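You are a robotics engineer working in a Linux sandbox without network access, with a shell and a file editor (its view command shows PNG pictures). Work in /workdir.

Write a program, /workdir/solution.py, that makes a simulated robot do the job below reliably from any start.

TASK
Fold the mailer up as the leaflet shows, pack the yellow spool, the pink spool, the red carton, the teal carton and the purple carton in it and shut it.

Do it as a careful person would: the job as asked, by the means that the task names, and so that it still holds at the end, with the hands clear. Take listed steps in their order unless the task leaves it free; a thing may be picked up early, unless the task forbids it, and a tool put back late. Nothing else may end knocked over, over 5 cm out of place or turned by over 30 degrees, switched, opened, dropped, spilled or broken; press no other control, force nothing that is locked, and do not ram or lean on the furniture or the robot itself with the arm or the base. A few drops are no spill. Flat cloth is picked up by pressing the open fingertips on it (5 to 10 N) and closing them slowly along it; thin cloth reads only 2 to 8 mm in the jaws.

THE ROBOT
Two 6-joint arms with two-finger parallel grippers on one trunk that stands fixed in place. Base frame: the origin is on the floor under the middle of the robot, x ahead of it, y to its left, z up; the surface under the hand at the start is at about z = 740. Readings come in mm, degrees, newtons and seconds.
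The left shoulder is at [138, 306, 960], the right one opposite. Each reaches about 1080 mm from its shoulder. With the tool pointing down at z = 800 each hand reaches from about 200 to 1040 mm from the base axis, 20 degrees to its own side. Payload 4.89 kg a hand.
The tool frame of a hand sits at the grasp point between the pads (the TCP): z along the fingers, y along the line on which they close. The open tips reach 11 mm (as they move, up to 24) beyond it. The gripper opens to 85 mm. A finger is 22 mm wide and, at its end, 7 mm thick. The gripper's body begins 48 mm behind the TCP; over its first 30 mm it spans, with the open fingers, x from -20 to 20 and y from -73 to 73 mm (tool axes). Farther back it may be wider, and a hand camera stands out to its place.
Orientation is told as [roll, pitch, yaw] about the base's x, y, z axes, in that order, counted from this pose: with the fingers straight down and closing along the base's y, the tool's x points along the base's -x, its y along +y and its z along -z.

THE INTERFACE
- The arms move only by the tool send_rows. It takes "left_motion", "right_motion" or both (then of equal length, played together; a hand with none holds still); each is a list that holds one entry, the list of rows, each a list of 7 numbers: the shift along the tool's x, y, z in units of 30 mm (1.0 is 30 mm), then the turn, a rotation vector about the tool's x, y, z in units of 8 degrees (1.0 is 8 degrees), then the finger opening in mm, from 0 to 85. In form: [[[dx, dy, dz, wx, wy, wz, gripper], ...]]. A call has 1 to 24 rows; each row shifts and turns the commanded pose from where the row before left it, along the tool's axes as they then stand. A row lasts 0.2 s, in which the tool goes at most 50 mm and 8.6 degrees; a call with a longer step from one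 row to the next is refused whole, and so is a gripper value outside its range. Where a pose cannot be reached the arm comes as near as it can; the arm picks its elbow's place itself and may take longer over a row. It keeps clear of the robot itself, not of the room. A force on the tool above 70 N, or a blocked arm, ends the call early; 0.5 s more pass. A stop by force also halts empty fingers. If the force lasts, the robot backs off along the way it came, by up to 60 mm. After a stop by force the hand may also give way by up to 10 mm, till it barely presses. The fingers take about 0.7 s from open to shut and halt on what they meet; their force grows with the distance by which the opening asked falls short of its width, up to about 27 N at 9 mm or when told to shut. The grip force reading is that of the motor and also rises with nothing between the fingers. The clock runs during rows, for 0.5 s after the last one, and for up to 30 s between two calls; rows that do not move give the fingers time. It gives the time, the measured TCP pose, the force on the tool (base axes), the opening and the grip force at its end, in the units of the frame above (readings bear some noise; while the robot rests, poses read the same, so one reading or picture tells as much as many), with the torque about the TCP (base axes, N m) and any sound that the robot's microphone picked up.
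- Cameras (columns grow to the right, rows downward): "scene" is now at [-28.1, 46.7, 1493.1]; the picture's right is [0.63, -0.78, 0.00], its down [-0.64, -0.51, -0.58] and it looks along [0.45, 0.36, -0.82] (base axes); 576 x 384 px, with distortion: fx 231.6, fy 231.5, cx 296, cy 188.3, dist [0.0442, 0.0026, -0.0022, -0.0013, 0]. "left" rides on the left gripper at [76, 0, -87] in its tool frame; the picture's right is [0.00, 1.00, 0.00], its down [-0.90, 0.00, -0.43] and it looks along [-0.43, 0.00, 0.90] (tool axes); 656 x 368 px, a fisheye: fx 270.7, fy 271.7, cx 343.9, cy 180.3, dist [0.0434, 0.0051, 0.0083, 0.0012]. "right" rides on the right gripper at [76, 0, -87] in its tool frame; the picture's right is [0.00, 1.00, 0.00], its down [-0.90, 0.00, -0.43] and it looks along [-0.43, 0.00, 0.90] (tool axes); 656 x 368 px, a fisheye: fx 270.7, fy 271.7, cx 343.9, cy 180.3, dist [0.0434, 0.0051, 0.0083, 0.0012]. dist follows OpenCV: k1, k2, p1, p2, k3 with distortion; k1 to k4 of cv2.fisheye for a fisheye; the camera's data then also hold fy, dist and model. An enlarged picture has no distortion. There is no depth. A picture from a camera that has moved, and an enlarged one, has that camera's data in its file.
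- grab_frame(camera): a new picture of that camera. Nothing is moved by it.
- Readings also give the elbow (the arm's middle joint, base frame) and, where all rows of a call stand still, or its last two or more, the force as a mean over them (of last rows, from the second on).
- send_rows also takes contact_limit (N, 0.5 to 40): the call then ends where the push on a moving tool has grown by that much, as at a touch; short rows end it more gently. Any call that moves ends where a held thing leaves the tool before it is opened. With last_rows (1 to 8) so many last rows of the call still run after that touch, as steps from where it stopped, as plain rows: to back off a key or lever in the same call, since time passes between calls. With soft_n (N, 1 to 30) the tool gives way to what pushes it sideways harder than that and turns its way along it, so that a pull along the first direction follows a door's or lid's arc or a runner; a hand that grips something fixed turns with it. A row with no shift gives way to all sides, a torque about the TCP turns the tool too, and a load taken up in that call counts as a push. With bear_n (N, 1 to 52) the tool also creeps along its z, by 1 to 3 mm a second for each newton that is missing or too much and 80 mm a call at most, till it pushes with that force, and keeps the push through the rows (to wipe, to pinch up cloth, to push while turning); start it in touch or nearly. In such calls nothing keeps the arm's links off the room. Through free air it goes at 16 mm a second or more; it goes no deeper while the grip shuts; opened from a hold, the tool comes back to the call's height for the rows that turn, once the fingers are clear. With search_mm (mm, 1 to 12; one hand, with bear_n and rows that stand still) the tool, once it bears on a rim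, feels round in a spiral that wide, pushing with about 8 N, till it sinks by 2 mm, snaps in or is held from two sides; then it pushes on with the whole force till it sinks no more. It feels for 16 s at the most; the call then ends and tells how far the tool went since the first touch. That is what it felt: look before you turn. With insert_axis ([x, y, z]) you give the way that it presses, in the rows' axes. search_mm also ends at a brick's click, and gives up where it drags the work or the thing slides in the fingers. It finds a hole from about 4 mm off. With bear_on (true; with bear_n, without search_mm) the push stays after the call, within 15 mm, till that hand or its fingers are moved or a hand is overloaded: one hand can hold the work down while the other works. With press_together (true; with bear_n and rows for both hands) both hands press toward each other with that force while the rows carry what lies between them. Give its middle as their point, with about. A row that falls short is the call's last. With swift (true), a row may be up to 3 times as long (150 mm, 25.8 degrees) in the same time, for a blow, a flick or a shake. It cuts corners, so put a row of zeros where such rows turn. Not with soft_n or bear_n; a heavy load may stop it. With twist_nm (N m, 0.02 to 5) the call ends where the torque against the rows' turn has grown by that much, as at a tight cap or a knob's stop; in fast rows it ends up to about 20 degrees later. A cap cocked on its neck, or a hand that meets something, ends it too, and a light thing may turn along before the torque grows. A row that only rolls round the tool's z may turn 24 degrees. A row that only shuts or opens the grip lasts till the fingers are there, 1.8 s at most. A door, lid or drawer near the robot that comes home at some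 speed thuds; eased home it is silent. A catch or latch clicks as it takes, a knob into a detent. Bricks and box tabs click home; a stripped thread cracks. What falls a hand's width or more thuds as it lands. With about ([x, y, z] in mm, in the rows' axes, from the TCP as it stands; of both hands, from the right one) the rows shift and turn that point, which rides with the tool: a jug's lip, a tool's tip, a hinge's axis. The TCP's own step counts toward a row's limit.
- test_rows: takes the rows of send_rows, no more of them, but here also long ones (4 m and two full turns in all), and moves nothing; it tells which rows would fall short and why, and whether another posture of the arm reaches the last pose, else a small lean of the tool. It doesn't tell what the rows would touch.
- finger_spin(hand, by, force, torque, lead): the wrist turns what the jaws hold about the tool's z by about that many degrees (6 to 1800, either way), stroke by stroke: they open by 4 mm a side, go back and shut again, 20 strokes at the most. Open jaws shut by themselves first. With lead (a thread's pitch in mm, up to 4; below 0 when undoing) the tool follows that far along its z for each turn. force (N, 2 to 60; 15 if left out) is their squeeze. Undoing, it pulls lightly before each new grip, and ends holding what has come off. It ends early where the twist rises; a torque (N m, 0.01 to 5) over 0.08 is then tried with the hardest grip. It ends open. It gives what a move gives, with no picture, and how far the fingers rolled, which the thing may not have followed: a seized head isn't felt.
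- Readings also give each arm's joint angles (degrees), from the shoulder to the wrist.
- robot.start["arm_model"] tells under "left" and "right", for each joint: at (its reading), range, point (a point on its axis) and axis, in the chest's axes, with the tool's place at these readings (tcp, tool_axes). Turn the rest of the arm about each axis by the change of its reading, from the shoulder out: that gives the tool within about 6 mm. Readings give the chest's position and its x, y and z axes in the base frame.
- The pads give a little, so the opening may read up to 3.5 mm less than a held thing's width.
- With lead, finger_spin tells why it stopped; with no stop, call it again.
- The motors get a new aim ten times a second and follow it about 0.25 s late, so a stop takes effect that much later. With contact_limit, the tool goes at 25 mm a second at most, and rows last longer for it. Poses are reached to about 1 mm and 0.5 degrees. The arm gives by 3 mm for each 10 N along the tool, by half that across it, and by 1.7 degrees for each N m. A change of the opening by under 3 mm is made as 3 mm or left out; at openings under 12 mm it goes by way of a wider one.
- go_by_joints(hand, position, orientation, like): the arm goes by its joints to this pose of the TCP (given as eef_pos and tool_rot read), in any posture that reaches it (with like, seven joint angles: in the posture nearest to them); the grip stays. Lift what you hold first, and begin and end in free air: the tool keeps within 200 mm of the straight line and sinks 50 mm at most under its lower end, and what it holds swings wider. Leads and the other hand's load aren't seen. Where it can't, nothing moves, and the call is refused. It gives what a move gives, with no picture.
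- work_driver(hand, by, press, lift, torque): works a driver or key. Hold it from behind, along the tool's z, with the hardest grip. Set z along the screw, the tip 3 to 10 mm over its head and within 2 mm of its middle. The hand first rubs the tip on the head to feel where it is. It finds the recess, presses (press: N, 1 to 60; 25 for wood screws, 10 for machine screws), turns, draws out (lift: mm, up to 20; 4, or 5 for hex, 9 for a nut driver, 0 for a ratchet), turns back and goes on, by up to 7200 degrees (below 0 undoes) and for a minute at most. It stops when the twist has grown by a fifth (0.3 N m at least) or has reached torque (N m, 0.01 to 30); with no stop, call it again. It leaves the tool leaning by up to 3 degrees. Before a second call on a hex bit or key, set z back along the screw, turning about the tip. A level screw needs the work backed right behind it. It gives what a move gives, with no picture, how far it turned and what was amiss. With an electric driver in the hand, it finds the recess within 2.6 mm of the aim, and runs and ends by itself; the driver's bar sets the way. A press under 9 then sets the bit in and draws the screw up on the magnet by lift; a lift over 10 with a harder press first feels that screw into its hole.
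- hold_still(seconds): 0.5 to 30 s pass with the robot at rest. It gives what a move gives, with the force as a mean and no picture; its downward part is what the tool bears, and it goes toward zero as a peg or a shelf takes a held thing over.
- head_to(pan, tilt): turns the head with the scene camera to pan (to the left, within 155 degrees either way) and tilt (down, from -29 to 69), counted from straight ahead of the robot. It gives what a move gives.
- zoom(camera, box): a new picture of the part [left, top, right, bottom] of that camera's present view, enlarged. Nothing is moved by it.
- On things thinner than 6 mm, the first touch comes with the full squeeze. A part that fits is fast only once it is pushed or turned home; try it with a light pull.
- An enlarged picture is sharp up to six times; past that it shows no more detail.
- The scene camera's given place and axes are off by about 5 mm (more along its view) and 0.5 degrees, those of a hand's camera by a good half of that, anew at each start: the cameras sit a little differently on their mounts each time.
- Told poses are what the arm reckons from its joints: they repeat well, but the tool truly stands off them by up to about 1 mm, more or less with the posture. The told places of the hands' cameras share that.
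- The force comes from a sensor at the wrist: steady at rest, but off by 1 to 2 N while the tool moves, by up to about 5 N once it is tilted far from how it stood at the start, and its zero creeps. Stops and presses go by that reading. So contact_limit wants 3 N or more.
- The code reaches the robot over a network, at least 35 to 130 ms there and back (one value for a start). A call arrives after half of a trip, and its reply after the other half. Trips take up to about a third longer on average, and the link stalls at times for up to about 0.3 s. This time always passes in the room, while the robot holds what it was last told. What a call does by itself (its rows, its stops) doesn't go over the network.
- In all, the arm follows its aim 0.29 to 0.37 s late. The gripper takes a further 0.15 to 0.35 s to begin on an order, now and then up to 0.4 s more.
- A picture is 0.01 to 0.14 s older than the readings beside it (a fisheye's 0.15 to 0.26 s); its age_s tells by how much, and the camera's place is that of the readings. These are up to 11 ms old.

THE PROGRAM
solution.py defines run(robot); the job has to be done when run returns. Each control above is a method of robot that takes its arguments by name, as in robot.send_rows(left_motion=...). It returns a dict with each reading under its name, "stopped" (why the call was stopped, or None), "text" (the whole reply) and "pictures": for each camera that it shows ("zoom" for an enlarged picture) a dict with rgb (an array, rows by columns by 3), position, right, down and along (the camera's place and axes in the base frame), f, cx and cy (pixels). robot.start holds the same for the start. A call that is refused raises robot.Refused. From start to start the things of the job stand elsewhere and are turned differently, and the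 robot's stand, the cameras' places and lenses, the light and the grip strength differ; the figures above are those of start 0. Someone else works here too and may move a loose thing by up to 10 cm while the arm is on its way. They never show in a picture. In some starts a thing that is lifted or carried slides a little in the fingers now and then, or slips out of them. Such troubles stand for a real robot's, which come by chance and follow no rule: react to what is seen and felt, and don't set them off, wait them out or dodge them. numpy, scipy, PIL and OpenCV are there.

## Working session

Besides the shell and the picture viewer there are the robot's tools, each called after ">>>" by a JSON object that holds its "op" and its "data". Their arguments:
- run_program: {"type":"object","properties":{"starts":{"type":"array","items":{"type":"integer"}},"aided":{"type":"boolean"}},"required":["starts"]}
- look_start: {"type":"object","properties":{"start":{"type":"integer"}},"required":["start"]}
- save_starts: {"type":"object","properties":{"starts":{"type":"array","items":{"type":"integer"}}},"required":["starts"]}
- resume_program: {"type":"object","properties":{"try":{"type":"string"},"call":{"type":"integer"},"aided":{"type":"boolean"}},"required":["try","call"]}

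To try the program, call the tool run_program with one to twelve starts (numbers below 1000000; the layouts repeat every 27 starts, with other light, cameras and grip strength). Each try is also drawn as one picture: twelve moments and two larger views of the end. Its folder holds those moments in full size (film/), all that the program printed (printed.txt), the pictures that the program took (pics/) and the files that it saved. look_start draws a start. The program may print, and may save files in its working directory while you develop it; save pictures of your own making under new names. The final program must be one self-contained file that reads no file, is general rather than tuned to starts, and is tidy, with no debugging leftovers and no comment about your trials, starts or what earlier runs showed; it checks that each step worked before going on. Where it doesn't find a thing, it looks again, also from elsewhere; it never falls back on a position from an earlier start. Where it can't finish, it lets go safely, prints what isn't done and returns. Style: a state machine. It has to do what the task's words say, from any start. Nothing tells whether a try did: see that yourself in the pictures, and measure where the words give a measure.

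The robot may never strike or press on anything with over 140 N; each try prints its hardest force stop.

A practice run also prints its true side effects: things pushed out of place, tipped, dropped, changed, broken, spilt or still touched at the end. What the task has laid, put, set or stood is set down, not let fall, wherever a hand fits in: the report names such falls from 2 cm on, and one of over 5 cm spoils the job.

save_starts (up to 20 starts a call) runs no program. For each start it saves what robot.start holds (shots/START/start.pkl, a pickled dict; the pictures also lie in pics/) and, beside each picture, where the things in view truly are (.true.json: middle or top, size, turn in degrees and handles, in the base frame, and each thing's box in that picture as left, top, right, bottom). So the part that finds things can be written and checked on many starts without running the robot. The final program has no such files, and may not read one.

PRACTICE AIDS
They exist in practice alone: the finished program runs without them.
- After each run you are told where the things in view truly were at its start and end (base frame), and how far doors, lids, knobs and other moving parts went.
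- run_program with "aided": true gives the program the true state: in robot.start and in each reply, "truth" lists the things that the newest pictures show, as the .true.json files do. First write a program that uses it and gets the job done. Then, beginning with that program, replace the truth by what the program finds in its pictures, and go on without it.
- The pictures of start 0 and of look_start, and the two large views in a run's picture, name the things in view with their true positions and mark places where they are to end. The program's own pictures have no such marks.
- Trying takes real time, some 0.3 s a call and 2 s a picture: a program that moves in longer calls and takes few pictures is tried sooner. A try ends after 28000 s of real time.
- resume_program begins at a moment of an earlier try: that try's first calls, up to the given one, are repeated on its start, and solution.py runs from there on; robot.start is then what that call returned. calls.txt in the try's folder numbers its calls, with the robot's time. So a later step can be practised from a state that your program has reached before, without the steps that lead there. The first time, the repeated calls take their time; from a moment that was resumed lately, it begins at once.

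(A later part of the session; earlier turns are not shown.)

>>> {"op": "run_program", "data": {"starts": [2,26,15,103,105,110,113,117], "aided": true}}

```text
start 2: the program ran to its end; ended at 792 s after 523 calls; force stops 0; side effects: none; picture: runs/054_start2/film.png
truly, at the start (base frame, mm): mailer middle [673.0, 45.0, 741.0], turned -137.0 degrees; yellow spool middle [812.0, 258.0, 748.0], turned -116.0 degrees; mailer inside top [674.0, 44.0, 743.0], turned -137.0 degrees; pink spool middle [952.0, 188.0, 748.0], turned -91.0 degrees; red carton middle [299.0, -112.0, 748.0], turned -108.0 degrees; teal carton middle [452.0, -68.0, 748.0], turned 93.0 degrees; purple carton middle [641.0, -209.0, 748.0], turned 85.0 degrees; mailer inner wall middle [571.0, 155.0, 741.0], turned to -0.0 degrees (shut 90.0, open 0.0); mailer left front ear middle [699.0, 202.0, 741.0], turned to -0.0 degrees (shut 90.0, open 0.0); mailer wall top middle [590.0, 135.0, 741.0], turned to -0.0 degrees (shut 90.0, open 0.0); mailer right lid wing middle [717.0, -172.0, 741.0], turned to 0.0 degrees (shut 90.0, open 0.0); mailer front wall middle [608.0, 115.0, 741.0], turned to -0.0 degrees (shut 90.0, open 0.0); mailer right back ear middle [646.0, -110.0, 741.0], turned to 0.0 degrees (shut 90.0, open 0.0); mailer left side middle [765.0, 130.0, 741.0], turned to 0.0 degrees (shut 90.0, open 0.0); mailer right side middle [581.0, -40.0, 741.0], turned to 0.0 degrees (shut 90.0, open 0.0); mailer right front ear middle [515.0, 31.0, 741.0], turned to -0.0 degrees (shut 90.0, open 0.0)
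truly, at the end (base frame, mm): mailer middle [580.0, 20.0, 741.0], turned -89.0 degrees; yellow spool middle [578.0, 81.0, 751.0], turned 154.0 degrees; mailer inside top [582.0, 20.0, 743.0], turned -89.0 degrees; pink spool middle [580.0, -36.0, 751.0], turned -180.0 degrees; red carton middle [586.0, 21.0, 751.0], turned -92.0 degrees; teal carton middle [543.0, 20.0, 751.0], turned 91.0 degrees; purple carton middle [625.0, 19.0, 751.0], turned 90.0 degrees
truly, parts that move: mailer inner wall turns from 90 (shut) to 0 (open) degrees: -0 at the start, -0 to 122 on the way, 88.5 at the end; mailer left front ear turns from 90 (shut) to 0 (open) degrees: -0 at the start, -55.3 to 148 on the way, 89.6 at the end; mailer wall top turns from 90 (shut) to 0 (open) degrees: -0 at the start, -0 to 92.1 on the way, 90.7 at the end; mailer right lid wing turns from 90 (shut) to 0 (open) degrees: 0 at the start, 0 to 159.9 on the way, 92.5 at the end; mailer front wall turns from 90 (shut) to 0 (open) degrees: -0 at the start, -0 to 93 on the way, 89.4 at the end; mailer right back ear turns from 90 (shut) to 0 (open) degrees: 0 at the start, -62.7 to 163.6 on the way, 88.5 at the end; mailer left side turns from 90 (shut) to 0 (open) degrees: 0 at the start, 0 to 153.8 on the way, 89.5 at the end; mailer right side turns from 90 (shut) to 0 (open) degrees: 0 at the start, 0 to 156 on the way, 89.5 at the end
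Trouble trying to shut the lid: the lid does not go down.
Trouble trying to shut the lid: the mailer is not to be seen.
Trouble trying to make room to work: the mailer is not to be seen.
Trouble trying to make room to work: the mailer is not to be seen.
Trouble trying to make room to work: the mailer is not to be seen.
Trouble trying to make room to work: the mailer is not to be seen.
Trouble trying to make room to work: the mailer is not to be seen.
Not done: shut the lid.

start 26: the program ran to its end; ended at 752 s after 475 calls; force stops 0; side effects: none; picture: runs/054_start26/film.png
truly, at the start (base frame, mm): mailer middle [693.0, -156.0, 741.0], turned 151.0 degrees; yellow spool middle [890.0, 164.0, 748.0], turned -114.0 degrees; mailer inside top [692.0, -158.0, 743.0], turned 151.0 degrees; pink spool middle [766.0, 142.0, 748.0], turned 90.0 degrees; red carton middle [536.0, 93.0, 748.0], turned -142.0 degrees; teal carton middle [441.0, -175.0, 748.0], turned -171.0 degrees; purple carton middle [462.0, -53.0, 748.0], turned 131.0 degrees; mailer lid middle [603.0, -319.0, 741.0], turned to 0.0 degrees (shut 90.0, open 0.0); mailer lid flap middle [561.0, -395.0, 741.0], turned to 0.0 degrees (shut 90.0, open 0.0); mailer left lid wing middle [702.0, -378.0, 741.0], turned to 0.0 degrees (shut 90.0, open 0.0); mailer back wall middle [647.0, -240.0, 741.0], turned to -0.0 degrees (shut 90.0, open 0.0); mailer right lid wing middle [501.0, -266.0, 741.0], turned to 0.0 degrees (shut 90.0, open 0.0); mailer left back ear middle [757.0, -300.0, 741.0], turned to 0.0 degrees (shut 90.0, open 0.0); mailer right back ear middle [537.0, -179.0, 741.0], turned to 0.0 degrees (shut 90.0, open 0.0); mailer left side middle [803.0, -217.0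, 741.0], turned to 0.0 degrees (shut 90.0, open 0.0); mailer right side middle [583.0, -95.0, 741.0], turned to 0.0 degrees (shut 90.0, open 0.0)
truly, at the end (base frame, mm): mailer middle [566.0, -130.0, 741.0], turned -106.0 degrees
truly, parts that move: mailer lid turns from 90 (shut) to 0 (open) degrees: 0 at the start, 0 to 90.8 on the way, 90.8 at the end; mailer lid flap turns from 90 (shut) to 0 (open) degrees: 0 at the start, 0 to 98.8 on the way, 88.5 at the end; mailer left lid wing turns from 90 (shut) to 0 (open) degrees: 0 at the start, 0 to 161.1 on the way, 93.4 at the end; mailer back wall turns from 90 (shut) to 0 (open) degrees: -0 at the start, -0 to 90.7 on the way, 87.3 at the end; mailer right lid wing turns from 90 (shut) to 0 (open) degrees: 0 at the start, 0 to 158.3 on the way, 91.7 at the end; mailer left back ear turns from 90 (shut) to 0 (open) degrees: 0 at the start, -61.6 to 164 on the way, 90.3 at the end; mailer right back ear turns from 90 (shut) to 0 (open) degrees: 0 at the start, -60.8 to 165.7 on the way, 94.8 at the end; mailer left side turns from 90 (shut) to 0 (open) degrees: 0 at the start, 0 to 155.7 on the way, 90 at the end

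start 15: the program ran to its end; ended at 812 s after 480 calls; force stops 2, the hardest at 76 N; side effects: none; picture: runs/054_start15/film.png
truly, at the start (base frame, mm): mailer middle [675.0, 67.0, 741.0], turned 17.0 degrees; yellow spool middle [833.0, 251.0, 748.0], turned 171.0 degrees; mailer inside top [674.0, 68.0, 743.0], turned 17.0 degrees; pink spool middle [895.0, 195.0, 748.0], turned 71.0 degrees; red carton middle [456.0, -34.0, 748.0], turned -164.0 degrees; teal carton middle [620.0, -204.0, 748.0], turned 4.0 degrees; purple carton middle [407.0, -76.0, 748.0], turned -47.0 degrees; mailer lid flap middle [596.0, 327.0, 741.0], turned to 0.0 degrees (shut 90.0, open 0.0); mailer right lid wing middle [731.0, 281.0, 741.0], turned to 0.0 degrees (shut 90.0, open 0.0); mailer lid middle [621.0, 245.0, 741.0], turned to -0.0 degrees (shut 90.0, open 0.0); mailer left front ear middle [582.0, -63.0, 741.0], turned to -0.0 degrees (shut 90.0, open 0.0); mailer right back ear middle [768.0, 194.0, 741.0], turned to 0.0 degrees (shut 90.0, open 0.0); mailer back wall middle [647.0, 158.0, 741.0], turned to -0.0 degrees (shut 90.0, open 0.0); mailer left lid wing middle [510.0, 215.0, 741.0], turned to 0.0 degrees (shut 90.0, open 0.0); mailer inner wall middle [718.0, -77.0, 741.0], turned to -0.0 degrees (shut 90.0, open 0.0); mailer left side middle [554.0, 30.0, 741.0], turned to 0.0 degrees (shut 90.0, open 0.0)
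truly, at the end (base frame, mm): mailer middle [584.0, 9.0, 741.0], turned -46.0 degrees
truly, parts that move: mailer lid flap turns from 90 (shut) to 0 (open) degrees: 0 at the start, 0 to 102 on the way, 88.6 at the end; mailer right lid wing turns from 90 (shut) to 0 (open) degrees: 0 at the start, 0 to 158 on the way, 91.8 at the end; mailer lid turns from 90 (shut) to 0 (open) degrees: -0 at the start, -0 to 90.6 on the way, 90.6 at the end; mailer left front ear turns from 90 (shut) to 0 (open) degrees: -0 at the start, -58.9 to 144.7 on the way, 89.6 at the end; mailer right back ear turns from 90 (shut) to 0 (open) degrees: 0 at the start, -53.4 to 165.1 on the way, 90.2 at the end; mailer back wall turns from 90 (shut) to 0 (open) degrees: -0 at the start, -0 to 90.7 on the way, 87.3 at the end; mailer left lid wing turns from 90 (shut) to 0 (open) degrees: 0 at the start, 0 to 157 on the way, 91 at the end; mailer inner wall turns from 90 (shut) to 0 (open) degrees: -0 at the start, -0 to 123.5 on the way, 87.3 at the end

start 103: the program ran to its end; ended at 910 s after 571 calls; force stops 0; side effects: none; picture: runs/054_start103/film.png
truly, at the start (base frame, mm): mailer middle [635.0, 385.0, 741.0], turned 61.0 degrees; yellow spool middle [376.0, 691.0, 748.0], turned 107.0 degrees; mailer inside top [633.0, 386.0, 743.0], turned 61.0 degrees; pink spool middle [589.0, 645.0, 748.0], turned -84.0 degrees; red carton middle [372.0, 273.0, 748.0], turned 180.0 degrees; teal carton middle [576.0, 102.0, 748.0], turned 97.0 degrees; purple carton middle [397.0, 158.0, 748.0], turned 63.0 degrees; bell sinker middle [405.0, 960.0, 753.0], turned -90.0 degrees; bell sinker middle [405.0, 1030.0, 753.0], turned -90.0 degrees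; red bead pot middle [515.0, 960.0, 753.0], turned -90.0 degrees; mailer lid flap middle [397.0, 519.0, 741.0], turned to 0.0 degrees (shut 90.0, open 0.0); mailer right lid wing middle [526.0, 578.0, 741.0], turned to 0.0 degrees (shut 90.0, open 0.0); mailer left side middle [573.0, 276.0, 741.0], turned to 0.0 degrees (shut 90.0, open 0.0); blue swivel pot middle [515.0, 1030.0, 753.0], turned -90.0 degrees; mailer left front ear middle [658.0, 228.0, 741.0], turned to -0.0 degrees (shut 90.0, open 0.0); bell sinker middle [405.0, 1100.0, 753.0], turned -90.0 degrees
truly, at the end (base frame, mm): mailer middle [465.0, 150.0, 741.0], turned -86.0 degrees; yellow spool middle [460.0, 208.0, 751.0], turned -40.0 degrees; mailer inside top [466.0, 150.0, 743.0], turned -86.0 degrees; pink spool middle [469.0, 88.0, 751.0], turned 157.0 degrees; red carton middle [468.0, 150.0, 751.0], turned 94.0 degrees; teal carton middle [429.0, 147.0, 751.0], turned 93.0 degrees; purple carton middle [510.0, 151.0, 751.0], turned -86.0 degrees; mailer left lid wing middle [545.0, 251.0, 847.0], turned to 92.4 degrees (shut 90.0, open 0.0)
truly, parts that move: mailer lid flap turns from 90 (shut) to 0 (open) degrees: 0 at the start, 0 to 94.8 on the way, 53.1 at the end; mailer right lid wing turns from 90 (shut) to 0 (open) degrees: 0 at the start, -0.1 to 159 on the way, 92.4 at the end; mailer left side turns from 90 (shut) to 0 (open) degrees: 0 at the start, 0 to 157.6 on the way, 89.7 at the end; mailer left front ear turns from 90 (shut) to 0 (open) degrees: -0 at the start, -68.1 to 144.1 on the way, 89.6 at the end; mailer lid turns from 90 (shut) to 0 (open) degrees: 0 at the start, 0 to 74.4 on the way, 55.6 at the end; mailer back wall turns from 90 (shut) to 0 (open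) degrees: -0 at the start, -0.7 to 90.7 on the way, 78.5 at the end; mailer left back ear turns from 90 (shut) to 0 (open) degrees: 0 at the start, -68.1 to 164.9 on the way, 94.3 at the end; mailer right back ear turns from 90 (shut) to 0 (open) degrees: 0 at the start, -57.6 to 166 on the way, 95.3 at the end
Trouble trying to shut the lid: the flap or a wing catches on a wall.
Trouble trying to make room to work: the mailer is not to be seen.
Trouble trying to make room to work: the mailer is not to be seen.
Trouble trying to make room to work: the mailer is not to be seen.
Trouble trying to make room to work: the mailer is not to be seen.
Trouble trying to make room to work: the mailer is not to be seen.
Not done: .

start 105: the program ran to its end; ended at 1030 s after 684 calls; force stops 0; side effects: mo snaps was dropped, not set down; teal carton was let fall 8 cm into its place; picture: runs/054_start105/film.png
truly, at the start (base frame, mm): mailer middle [759.0, 49.0, 741.0], turned -148.0 degrees; yellow spool middle [975.0, 292.0, 748.0], turned -32.0 degrees; mailer inside top [760.0, 48.0, 743.0], turned -148.0 degrees; pink spool middle [869.0, 309.0, 748.0], turned 115.0 degrees; red carton middle [504.0, -26.0, 748.0], turned 44.0 degrees; teal carton middle [759.0, -300.0, 748.0], turned 88.0 degrees; purple carton middle [599.0, -134.0, 748.0], turned 145.0 degrees; mailer right back ear middle [703.0, -98.0, 741.0], turned to 0.0 degrees (shut 90.0, open 0.0); mailer right lid wing middle [762.0, -173.0, 741.0], turned to 0.0 degrees (shut 90.0, open 0.0); mailer right side middle [653.0, -18.0, 741.0], turned to 0.0 degrees (shut 90.0, open 0.0); mailer right front ear middle [601.0, 65.0, 741.0], turned to -0.0 degrees (shut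 90.0, open 0.0); mailer back wall middle [810.0, -32.0, 741.0], turned to -0.0 degrees (shut 90.0, open 0.0); mailer inner wall middle [680.0, 176.0, 741.0], turned to -0.0 degrees (shut 90.0, open 0.0); mailer lid middle [858.0, -109.0, 741.0], turned to -0.0 degrees (shut 90.0, open 0.0); mailer wall top middle [694.0, 153.0, 741.0], turned to -0.0 degrees (shut 90.0, open 0.0); mailer lid flap middle [904.0, -182.0, 741.0], turned to 0.0 degrees (shut 90.0, open 0.0)
truly, at the end (base frame, mm): mailer middle [612.0, -66.0, 741.0], turned -110.0 degrees; yellow spool middle [975.0, 292.0, 748.0], turned -32.0 degrees; mailer inside top [613.0, -67.0, 743.0], turned -110.0 degrees; pink spool middle [869.0, 309.0, 748.0], turned 115.0 degrees; red carton middle [615.0, -66.0, 751.0], turned 70.0 degrees; teal carton middle [675.0, -293.0, 748.0], turned 65.0 degrees; purple carton middle [652.0, -80.0, 751.0], turned -110.0 degrees; mailer right front ear middle [522.0, -110.0, 766.0], turned to 87.3 degrees (shut 90.0, open 0.0); mailer right side middle [577.0, -161.0, 766.0], turned to 89.8 degrees (shut 90.0, open 0.0)
truly, parts that move: mailer right back ear turns from 90 (shut) to 0 (open) degrees: 0 at the start, -64.4 to 165.2 on the way, 93.9 at the end; mailer right lid wing turns from 90 (shut) to 0 (open) degrees: 0 at the start, 0 to 161.5 on the way, 93.7 at the end; mailer right side turns from 90 (shut) to 0 (open) degrees: 0 at the start, 0 to 156.5 on the way, 89.8 at the end; mailer right front ear turns from 90 (shut) to 0 (open) degrees: -0 at the start, -64.5 to 144.4 on the way, 87.3 at the end; mailer back wall turns from 90 (shut) to 0 (open) degrees: -0 at the start, -0 to 39.6 on the way, 39.6 at the end; mailer inner wall turns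 from 90 (shut) to 0 (open) degrees: -0 at the start, -0 to 122.3 on the way, 69.3 at the end; mailer lid turns from 90 (shut) to 0 (open) degrees: -0 at the start, -0 to 10.3 on the way, 0.5 at the end; mailer wall top turns from 90 (shut) to 0 (open) degrees: -0 at the start, -0 to 95.1 on the way, 48.7 at the end
Trouble trying to roll over the front wall and lock its tabs: the tabs do not click home.
Trouble trying to roll over the front wall and lock its tabs: the front wall is not under the finger.
Trouble trying to crease the wings: the card has sprung back.
Trouble trying to crease the wings: the fingertip does not catch the card's edge.
Trouble trying to pack the things: stopped in row 9 (right hand): the held thing left the tool; the commanded pose is now the measured one.
Trouble trying to pack the things: something is in the way of the teal carton.
Trouble trying to pack the things: the mailer is not to be seen.
Trouble trying to pack the things: the mailer is not to be seen.
Trouble trying to pack the things: the mailer is not to be seen.
Not done: pack the things, shut the lid.

start 110: the program ran to its end; ended at 962 s after 572 calls; force stops 0; side effects: none; picture: runs/054_start110/film.png
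truly, at the start (base frame, mm): mailer middle [673.0, 45.0, 741.0], turned -137.0 degrees; yellow spool middle [812.0, 258.0, 748.0], turned -116.0 degrees; mailer inside top [674.0, 44.0, 743.0], turned -137.0 degrees; pink spool middle [952.0, 188.0, 748.0], turned -91.0 degrees; red carton middle [299.0, -112.0, 748.0], turned -108.0 degrees; teal carton middle [452.0, -68.0, 748.0], turned 93.0 degrees; purple carton middle [641.0, -209.0, 748.0], turned 85.0 degrees; mailer right back ear middle [646.0, -110.0, 741.0], turned to 0.0 degrees (shut 90.0, open 0.0); mailer right side middle [581.0, -40.0, 741.0], turned to 0.0 degrees (shut 90.0, open 0.0); mailer right lid wing middle [717.0, -172.0, 741.0], turned to 0.0 degrees (shut 90.0, open 0.0); mailer left front ear middle [699.0, 202.0, 741.0], turned to -0.0 degrees (shut 90.0, open 0.0); mailer right front ear middle [515.0, 31.0, 741.0], turned to -0.0 degrees (shut 90.0, open 0.0); mailer inner wall middle [571.0, 155.0, 741.0], turned to -0.0 degrees (shut 90.0, open 0.0); mailer back wall middle [738.0, -25.0, 741.0], turned to -0.0 degrees (shut 90.0, open 0.0); mailer wall top middle [590.0, 135.0, 741.0], turned to -0.0 degrees (shut 90.0, open 0.0); mailer front wall middle [608.0, 115.0, 741.0], turned to -0.0 degrees (shut 90.0, open 0.0)
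truly, at the end (base frame, mm): mailer middle [609.0, 39.0, 741.0], turned -72.0 degrees; yellow spool middle [835.0, 267.0, 748.0], turned -117.0 degrees; mailer inside top [611.0, 40.0, 743.0], turned -72.0 degrees; pink spool middle [1000.0, 209.0, 748.0], turned -98.0 degrees; red carton middle [615.0, 41.0, 751.0], turned -75.0 degrees; teal carton middle [575.0, 29.0, 751.0], turned 108.0 degrees; purple carton middle [652.0, 53.0, 751.0], turned 107.0 degrees
truly, parts that move: mailer right back ear turns from 90 (shut) to 0 (open) degrees: 0 at the start, -58 to 163.4 on the way, 93.9 at the end; mailer right side turns from 90 (shut) to 0 (open) degrees: 0 at the start, 0 to 154.6 on the way, 89.9 at the end; mailer right lid wing turns from 90 (shut) to 0 (open) degrees: 0 at the start, 0 to 156.3 on the way, 90.8 at the end; mailer left front ear turns from 90 (shut) to 0 (open) degrees: -0 at the start, -62.2 to 144.8 on the way, 89.6 at the end; mailer right front ear turns from 90 (shut) to 0 (open) degrees: -0 at the start, -58 to 144.9 on the way, 89.6 at the end; mailer inner wall turns from 90 (shut) to 0 (open) degrees: -0 at the start, -0 to 109.1 on the way, 91.1 at the end; mailer back wall turns from 90 (shut) to 0 (open) degrees: -0 at the start, -0 to 32.9 on the way, 32.8 at the end; mailer wall top turns from 90 (shut) to 0 (open) degrees: -0 at the start, -0 to 96.5 on the way, 88 at the end
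Trouble trying to pack the things: the teal carton is not in its place.
Trouble trying to make room to work: the teal carton cannot be gripped.
Trouble trying to pack the things: the teal carton cannot be gripped.
Trouble trying to make room to work: the hands have no room at the teal carton.
Trouble trying to pack the things: the hands have no room at the teal carton.
Trouble trying to pack the things: the hands have no room at the teal carton.
Trouble trying to pack the things: the hands have no room at the teal carton.
Not done: pack the things, shut the lid.

start 113: the program ran to its end; ended at 805 s after 480 calls; force stops 0; side effects: none; picture: runs/054_start113/film.png
truly, at the start (base frame, mm): mailer middle [427.0, 375.0, 741.0], turned -94.0 degrees; yellow spool middle [429.0, 692.0, 748.0], turned 7.0 degrees; mailer inside top [429.0, 375.0, 743.0], turned -94.0 degrees; pink spool middle [294.0, 643.0, 748.0], turned -54.0 degrees; red carton middle [362.0, 133.0, 748.0], turned 16.0 degrees; teal carton middle [453.0, 112.0, 748.0], turned -51.0 degrees; purple carton middle [691.0, 163.0, 748.0], turned 179.0 degrees; mailer right back ear middle [515.0, 244.0, 741.0], turned to 0.0 degrees (shut 90.0, open 0.0); mailer right lid wing middle [609.0, 248.0, 741.0], turned to 0.0 degrees (shut 90.0, open 0.0); mailer left side middle [435.0, 500.0, 741.0], turned to 0.0 degrees (shut 90.0, open 0.0); mailer left front ear middle [338.0, 506.0, 741.0], turned to -0.0 degrees (shut 90.0, open 0.0); mailer right side middle [420.0, 249.0, 741.0], turned to 0.0 degrees (shut 90.0, open 0.0); mailer front wall middle [332.0, 381.0, 741.0], turned to -0.0 degrees (shut 90.0, open 0.0); mailer left back ear middle [530.0, 494.0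, 741.0], turned to 0.0 degrees (shut 90.0, open 0.0); mailer wall top middle [304.0, 382.0, 741.0], turned to -0.0 degrees (shut 90.0, open 0.0); mailer inner wall middle [278.0, 384.0, 741.0], turned to -0.0 degrees (shut 90.0, open 0.0)
truly, at the end (base frame, mm): mailer middle [487.0, 149.0, 741.0], turned -91.0 degrees
truly, parts that move: mailer right back ear turns from 90 (shut) to 0 (open) degrees: 0 at the start, -61.1 to 164.7 on the way, 89.4 at the end; mailer right lid wing turns from 90 (shut) to 0 (open) degrees: 0 at the start, 0 to 162.9 on the way, 93.9 at the end; mailer left side turns from 90 (shut) to 0 (open) degrees: 0 at the start, 0 to 158.4 on the way, 89.1 at the end; mailer left front ear turns from 90 (shut) to 0 (open) degrees: -0 at the start, -70.7 to 145.5 on the way, 89.6 at the end; mailer right side turns from 90 (shut) to 0 (open) degrees: 0 at the start, 0 to 155.5 on the way, 89.1 at the end; mailer front wall turns from 90 (shut) to 0 (open) degrees: -0 at the start, -0 to 92 on the way, 89.4 at the end; mailer left back ear turns from 90 (shut) to 0 (open) degrees: 0 at the start, -70.7 to 165.1 on the way, 94.5 at the end; mailer wall top turns from 90 (shut) to 0 (open) degrees: -0 at the start, -0 to 87.3 on the way, 87.2 at the end

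start 117: the program ran to its end; ended at 788 s after 490 calls; force stops 0; side effects: none; picture: runs/054_start117/film.png
truly, at the start (base frame, mm): mailer middle [722.0, -98.0, 741.0], turned -112.0 degrees; yellow spool middle [734.0, 134.0, 748.0], turned 34.0 degrees; mailer inside top [723.0, -99.0, 743.0], turned -112.0 degrees; pink spool middle [786.0, 273.0, 748.0], turned -106.0 degrees; red carton middle [417.0, -195.0, 748.0], turned -58.0 degrees; teal carton middle [429.0, -308.0, 748.0], turned -12.0 degrees; purple carton middle [473.0, -83.0, 748.0], turned 134.0 degrees; mailer right side middle [675.0, -215.0, 741.0], turned to 0.0 degrees (shut 90.0, open 0.0); mailer right back ear middle [764.0, -250.0, 741.0], turned to 0.0 degrees (shut 90.0, open 0.0); mailer left front ear middle [678.0, 55.0, 741.0], turned to -0.0 degrees (shut 90.0, open 0.0); mailer right front ear middle [585.0, -178.0, 741.0], turned to -0.0 degrees (shut 90.0, open 0.0); mailer inner wall middle [583.0, -42.0, 741.0], turned to -0.0 degrees (shut 90.0, open 0.0); mailer right lid wing middle [855.0, -275.0, 741.0], turned to 0.0 degrees (shut 90.0, open 0.0); mailer wall top middle [608.0, -52.0, 741.0], turned to -0.0 degrees (shut 90.0, open 0.0); mailer front wall middle [633.0, -63.0, 741.0], turned to -0.0 degrees (shut 90.0, open 0.0); mailer left side middle [769.0, 19.0, 741.0], turned to 0.0 degrees (shut 90.0, open 0.0)
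truly, at the end (base frame, mm): mailer middle [613.0, -105.0, 741.0], turned -100.0 degrees; yellow spool middle [623.0, -45.0, 751.0], turned -52.0 degrees; pink spool middle [602.0, -161.0, 751.0], turned 154.0 degrees; mailer right lid wing middle [600.0, -200.0, 792.0], turned to 93.2 degrees (shut 90.0, open 0.0)
truly, parts that move: mailer right side turns from 90 (shut) to 0 (open) degrees: 0 at the start, 0 to 155.1 on the way, 89.5 at the end; mailer right back ear turns from 90 (shut) to 0 (open) degrees: 0 at the start, -59.6 to 165.3 on the way, 89.3 at the end; mailer left front ear turns from 90 (shut) to 0 (open) degrees: -0 at the start, -59.2 to 144.1 on the way, 89.6 at the end; mailer right front ear turns from 90 (shut) to 0 (open) degrees: -0 at the start, -59.7 to 144.9 on the way, 89.6 at the end; mailer inner wall turns from 90 (shut) to 0 (open) degrees: -0 at the start, -0 to 121.9 on the way, 88.2 at the end; mailer right lid wing turns from 90 (shut) to 0 (open) degrees: 0 at the start, 0 to 161.6 on the way, 93.2 at the end; mailer wall top turns from 90 (shut) to 0 (open) degrees: -0 at the start, -0 to 92.2 on the way, 91 at the end; mailer front wall turns from 90 (shut) to 0 (open) degrees: -0 at the start, -0 to 90.6 on the way, 89.4 at the end
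Trouble trying to shut the lid: the flap or a wing catches on a wall.
Trouble trying to shut the lid: the flap or a wing catches on a wall.
Trouble trying to shut the lid: the lid does not go down.
```

```bash
cd /workdir && cat src/h_fold.py
```

```text
# ---------------------------------------------------------------- working the card with the fingers

PAD = 6.5
BACK_PROFILE = [0, 7, 10, 38, 45, 90], [PAD, PAD, 12, 12, 30, 60]  # the shut fingers' half width over their tip
EDGE_PROFILE = [0, 38, 42, 62, 66, 104, 108], [11, 11, 13, 13, 20, 20, 54]


def outer_face(*panels):
    """The outer face of panels (length, crease angle) in a row, as (out, up) from the first crease, 1 mm apart."""
    start, angle, points = vec(0, THICK / 2), 0, []
    for length, crease in panels:
        angle += crease
        along = heading(angle)[:2]
        points.append(start + heading(angle - 90)[:2] * THICK / 2
                      + np.linspace(0, length, int(length) + 1)[:, None] * along)
        start = start + length * along
    return np.concatenate(points)


def beside(face, height, profile=BACK_PROFILE):
    """How far out upright fingers with their tip at a height stand when they touch a face."""
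    face = face[face[:, 1] >= min(height, face[:, 1].max()) - 0.5]
    return (face[:, 0] + np.interp(face[:, 1] - height, *profile)).max()


def hold(hand, point, axes, force, against=0):
    """Presses the shut fingers on the flat card, with a force that leans a little against the work."""
    touch = vec(*point, THICK - min(axes[2] @ (x, y, 0) for x in (-9, 9) for y in (-6, 6)))
    push = (against * 0.15 - Z) * force
    hand.go((touch + Z * 5, axes))
    hand.go(touch, touch + 0.17 * push + 0.15 * axes[:, 2] * (axes[:, 2] @ push), step=2, pause=1, insist=1)
    if hand.force()[2] < 0.25 * force:
        raise Failed("the hand does not bear on the card")


def hold_corner(hand):
    """Presses on the top of the front wall, at its left end."""
    hand.go((vec(-93.5, -69, 62), HOLD_CORNER))
    hand.go(vec(-93, -68.5, 49.5), step=5, pause=1)
    if hand.force()[2] < 5:
        raise Failed("the hand does not bear on the front wall")


def lift_edge(hand, crease, out, length, axes, force, top):
    """Catches a flat panel's edge with the fingertip and lifts it along its arc."""
    def at(radius, angle=0):
        return crease + out * (PAD + radius * cos(angle)) + Z * (radius * sin(angle) - 2)

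    for attempt in range(3):
        hand.go((at(length + 8) + Z * 40, axes), at(length + 5) + Z * 12,
                *(at(length + 4) + Z * rise for rise in (6, 4, 3, 2, 1, 0)), step=30, pause=1, insist=1)
        radius = length - force / 3.5
        while radius > length - 12:
            hand.go(at(radius), step=2, pause=1, insist=3)
            push = hand.force() @ out
            if push > 0.85 * force:
                break
            radius -= np.clip((force - push) / 2.7, 0.8, 2.5)
        if radius > length - 12:
            hand.go(*(at(radius, angle) for angle in np.linspace(0, top, 9)[1:]), pause=3, insist=1)
            if np.linalg.norm(hand.force()) > 0.4 * force:
                hand.go(hand.aim() + out * 10)
                return
        hand.go(hand.tip() + Z * 25)
        force += 1.5
    raise Failed("the fingertip does not catch the card's edge")


def fold_panel(hand, crease, out, length, axes, top, seconds):
    """Gets the fingers behind a raised panel and folds it over to an angle for a while."""
    def at(angle):
        height = max(1, length * sin(angle) - 16) if angle < 90 else max(6, (length - 13) * sin(angle) + 1.5 - 1.5 * cos(angle))
        return crease + out * (beside(outer_face((length, angle)), height) - 0.7) + Z * height

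    behind = crease + out * (length + 15)
    hand.go((behind + Z * min(hand.aim()[2], 30), axes), behind + Z * 12, step=25)
    hand.go(behind + Z, *(at(angle) for angle in np.linspace(14, top, (top - 14) // 8)), step=12, pause=1, insist=1)
    hand.rig.wait(seconds)
    hand.go(*(at(top - back) + Z * 8 for back in (20, 40, 60)), step=15)
    hand.rise(HOVER)


def fold_ear(hand, end, first, top):
    """Sweeps the ear at one end (-1 front, 1 back) of the standing right side inward."""
    def at(angle):
        along, normal = vec(-sin(angle), end * cos(angle), 0), vec(cos(angle), end * sin(angle), 0)
        return vec(SIDE_X, end * EAR_Y, 13) + along * 40 + normal * (1.5 + 11 * abs(normal[1]) + 12 * abs(normal[0]))

    hand.go((at(first) + Z * 55, UPRIGHT), at(first))
    hand.go(*(at(angle) for angle in np.linspace(first + 15, top, 13)), step=25, pause=1)
    hand.rig.wait(3)
    hand.go(*(at(top - back) for back in (20, 40, 60, 78)), at(top - 78) + Z * 52, at(top - 78) + (50, 0, 60), step=22)


def roll_front(hand):
    """Gets under the curled inner wall, stands the front wall up and rolls it over. The hand stays on the roll."""
    crease, out = vec(25, -WALL_Y, 0), -Y

    def behind(wall, curl):
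        face = outer_face((WALL_LEN, wall), (TOP_LEN, curl * 0.4), (INNER_LEN, curl * 0.6))
        height = max(0.5, face[-17, 1] if wall + curl > 90 else face[-1, 1] - 18)
        return crease + out * beside(face, height) + Z * height

    def over(curl):
        reach, height = outer_face((WALL_LEN, 88), (TOP_LEN, curl * 0.5), (INNER_LEN, curl * 0.5))[-18]
        return crease + out * reach + Z * (height + PAD * abs(sin(88 + curl) / cos(88 + curl)) + 1.5)

    start = crease + out * (WALL_LEN + TOP_LEN + INNER_LEN + 13)
    hand.go(start + Z * 25, start + Z * 4, start + Z * 0.5, step=15, pause=1, insist=1)
    hand.go(*(behind(*angles) for angles in ((0, 20), (0, 35), (0, 48), (10, 52), (20, 52), (30, 50))),
            *((behind(wall, 48), tool(0, (wall - 30) / 4, 0)) for wall in (40, 50, 60, 70, 80, 88)),
            step=15, pause=1, insist=2)
    hand.go(*(over(curl) for curl in (60, 75, 90, 100, 110)), step=8, pause=1)
    if hand.force()[2] < 3:
        raise Failed("the inner wall is not under the finger")


def stand_front(hand):
    """Pushes a front wall that is already rolled upright again. The hand stays on its top."""
    def behind(wall, height):
        face = outer_face((WALL_LEN, wall), (TOP_LEN, 30))
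        return vec(25, -WALL_Y - beside(face, height), height)

    hand.go((vec(25, -140, 18), SIDEWAYS))
    hand.go(*(behind(wall, 0.45 * wall) for wall in range(40, 91, 10)), (vec(25, -78, 44), tool(0, 14, 0)),
            step=10, pause=1)
    hand.go(vec(25, -77, 51), vec(25, -73, 52), vec(25, -67.5, 51), step=3, pause=1, insist=1)
    if hand.force()[2] < 3:
        raise Failed("the front wall is not under the finger")


def pinch_front(hand, other):
    """Straddles the rolled front wall and squeezes the inner wall against the ears. The hand keeps its grip."""
    def closed():
        for _ in range(2):
            if hand.rig.width(hand.name) > 11:
                hand.rig.wait(1.5)
        return hand.rig.width(hand.name) <= 11

    hand.go(vec(5, 25, 30), (vec(-50, 30, 100), tool(150, 25, 140)), (vec(-65, -30, 100), STRADDLE, 40),
            vec(-60, -61, 75), pause=2)
    hand.go(vec(-60, -61, 42), step=6, pause=1, insist=2)
    hand.go((vec(-60, -59, 28), None, 32), (vec(-60, -61, 18), None, 26), step=4, pause=1, insist=2)
    other.go(other.aim() + Z * 25, vec(25, -66, 70), insist=2)
    hand.go(vec(-60, -62, 11), (vec(-60, -67, 11), None, 14), step=5, pause=2, insist=2)
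    hand.go((vec(-60, -68, 11), None, 3), pause=4, insist=2)
    if not closed():
        other.go((vec(25, -64, 70), None, 36), pause=2, insist=2)
        other.go(vec(25, -64, 11), (vec(25, -67, 11), None, 20), step=12, pause=1, insist=2)
        other.go((vec(25, -68, 11), None, 3), pause=5, insist=2)
        closed()
        other.grip(36)
        other.go(vec(25, -66, 70), (None, None, 0), pause=4, insist=2)


def press_tabs(hand, pincher):
    """Presses on the wall's top, beside the pinching hand, till the tabs click into their slots."""
    rig, pinch = hand.rig, pincher.tip()
    ridge = vec(25, pinch[1] + 0.5, 0)
    hand.go(ridge + Z * 59)
    for height in range(51, 32, -3):
        rig.play({**hand.way(ridge + Z * height), **pincher.way(pinch - Z * 3)}, step=2, pause=2, insist=2)
        if hand.force()[2] > (22 if "click" in rig.heard else 45):
            break
    pincher.grip(13)
    if "click" not in rig.heard:
        hand.go(hand.tip() - Z * 3, step=4, insist=2)
        pincher.grip(3, pause=8)
        hand.go(hand.tip() - Z * 10, step=3, pause=3, insist=2)
    pincher.grip(40)
    pincher.rise(HOVER + 10)
    hand.rise(HOVER)
    if "click" not in rig.heard:
        raise Failed("the tabs do not click home")


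def swing_back_wall(hand):
    """Takes the lid by its flap and swings it up, under a light pull, so that the back wall's crease gives."""
    def at(angle):
        lean = 0.45 * angle
        return (vec(40, WALL_Y, 1.5) + vec(0, cos(angle), sin(angle)) * 182 + vec(0, -sin(lean), cos(lean)) * 8.5,
                tool(0, lean, -90))

    hand.go((vec(40, FLAP_Y, 10), SIDEWAYS), pause=1)
    hand.grip(0, pause=4)
    hand.go(*(at(angle) for angle in (5, 10, 15, 20, 30, 40, 50, 60, 70, 80, 88, 94)), step=25, pause=1)
    hand.rig.wait(3)
    hand.go(*(at(angle) for angle in (80, 70, 60, 50, 45)), step=25)
    hand.grip(50)
    tip, axes = at(45)
    hand.go(tip - axes[:, 2] * 50)


def close_lid(tucker, pusher):
    """One hand pushes the lid over; the other holds the box, then tucks the flap in behind the front wall."""
    def on_lid(wall, lid, along=55):
        face = outer_face((WALL_LEN, wall), (134, lid))[49:]
        height = face[along, 1] if wall + lid > 90 else face[-1, 1] - (134 - along)
        reach = beside(face[along:] if wall + lid > 90 else face, height, EDGE_PROFILE)
        return vec(-20, WALL_Y + reach, height)

    def on_flap(lid, slope, down):
        return (vec(-20, WALL_Y - LID_LEN * sin(lid), 49.5 + LID_LEN * cos(lid)) - vec(0, cos(slope), sin(slope)) * down
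                + vec(0, -sin(slope), cos(slope)) * 1.5 - TUCK[:, 1] * np.sign(TUCK[1, 1]) * PAD)

    hold_corner(tucker)
    pusher.go((vec(-20, 260, 55), BACKWARD))
    pusher.go(*(on_lid(*place) for place in (
        (28, 0, 98), (35, 0, 98), (45, 0, 96), (55, 0, 93), (65, 3, 88), (75, 6, 82), (83, 8, 76), (90, 8, 70),
        (90, 18, 65), (90, 28, 62), (90, 36, 58), (90, 43), (90, 50), (90, 57), (90, 64))), step=15, pause=1)
    tip = tucker.tip()
    tucker.go(tip + (-1, 0, 3), tip + (-10, -5, 8), step=8)
    tucker.go(vec(-110, -125, 80), step=20)
    pusher.go(on_lid(90, 69), step=15)
    tucker.go((vec(-60, -120, 98), TUCK), vec(-20, -106, 97), on_flap(68, 15, 35), step=25)
    tucker.go(*(on_flap(68, *place) for place in ((30, 34), (45, 32), (60, 30), (72, 28.5), (85, 27))), step=6, pause=1)
    for way, lid in ((on_flap(72, 88, 27), 75), (on_flap(75, 90, 25), 78), (on_flap(75, 90, 25) - Y * 10, 82)):
        tucker.rig.play({**tucker.way(way), **pusher.way(on_lid(90, lid))}, step=4, pause=1)
        if pusher.force()[2] > 16:
            tucker.go(vec(-30, -130, 90))
            raise Failed("the flap or a wing catches on a wall")
    tucker.go(vec(-30, -130, 90))
    pusher.go(on_lid(90, 90), step=4, pause=2)
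    sunk = pusher.tip()[2] < on_lid(90, 86)[2]
    pusher.rise(HOVER + 40)
    if not sunk:
        raise Failed("the lid does not go down")
```

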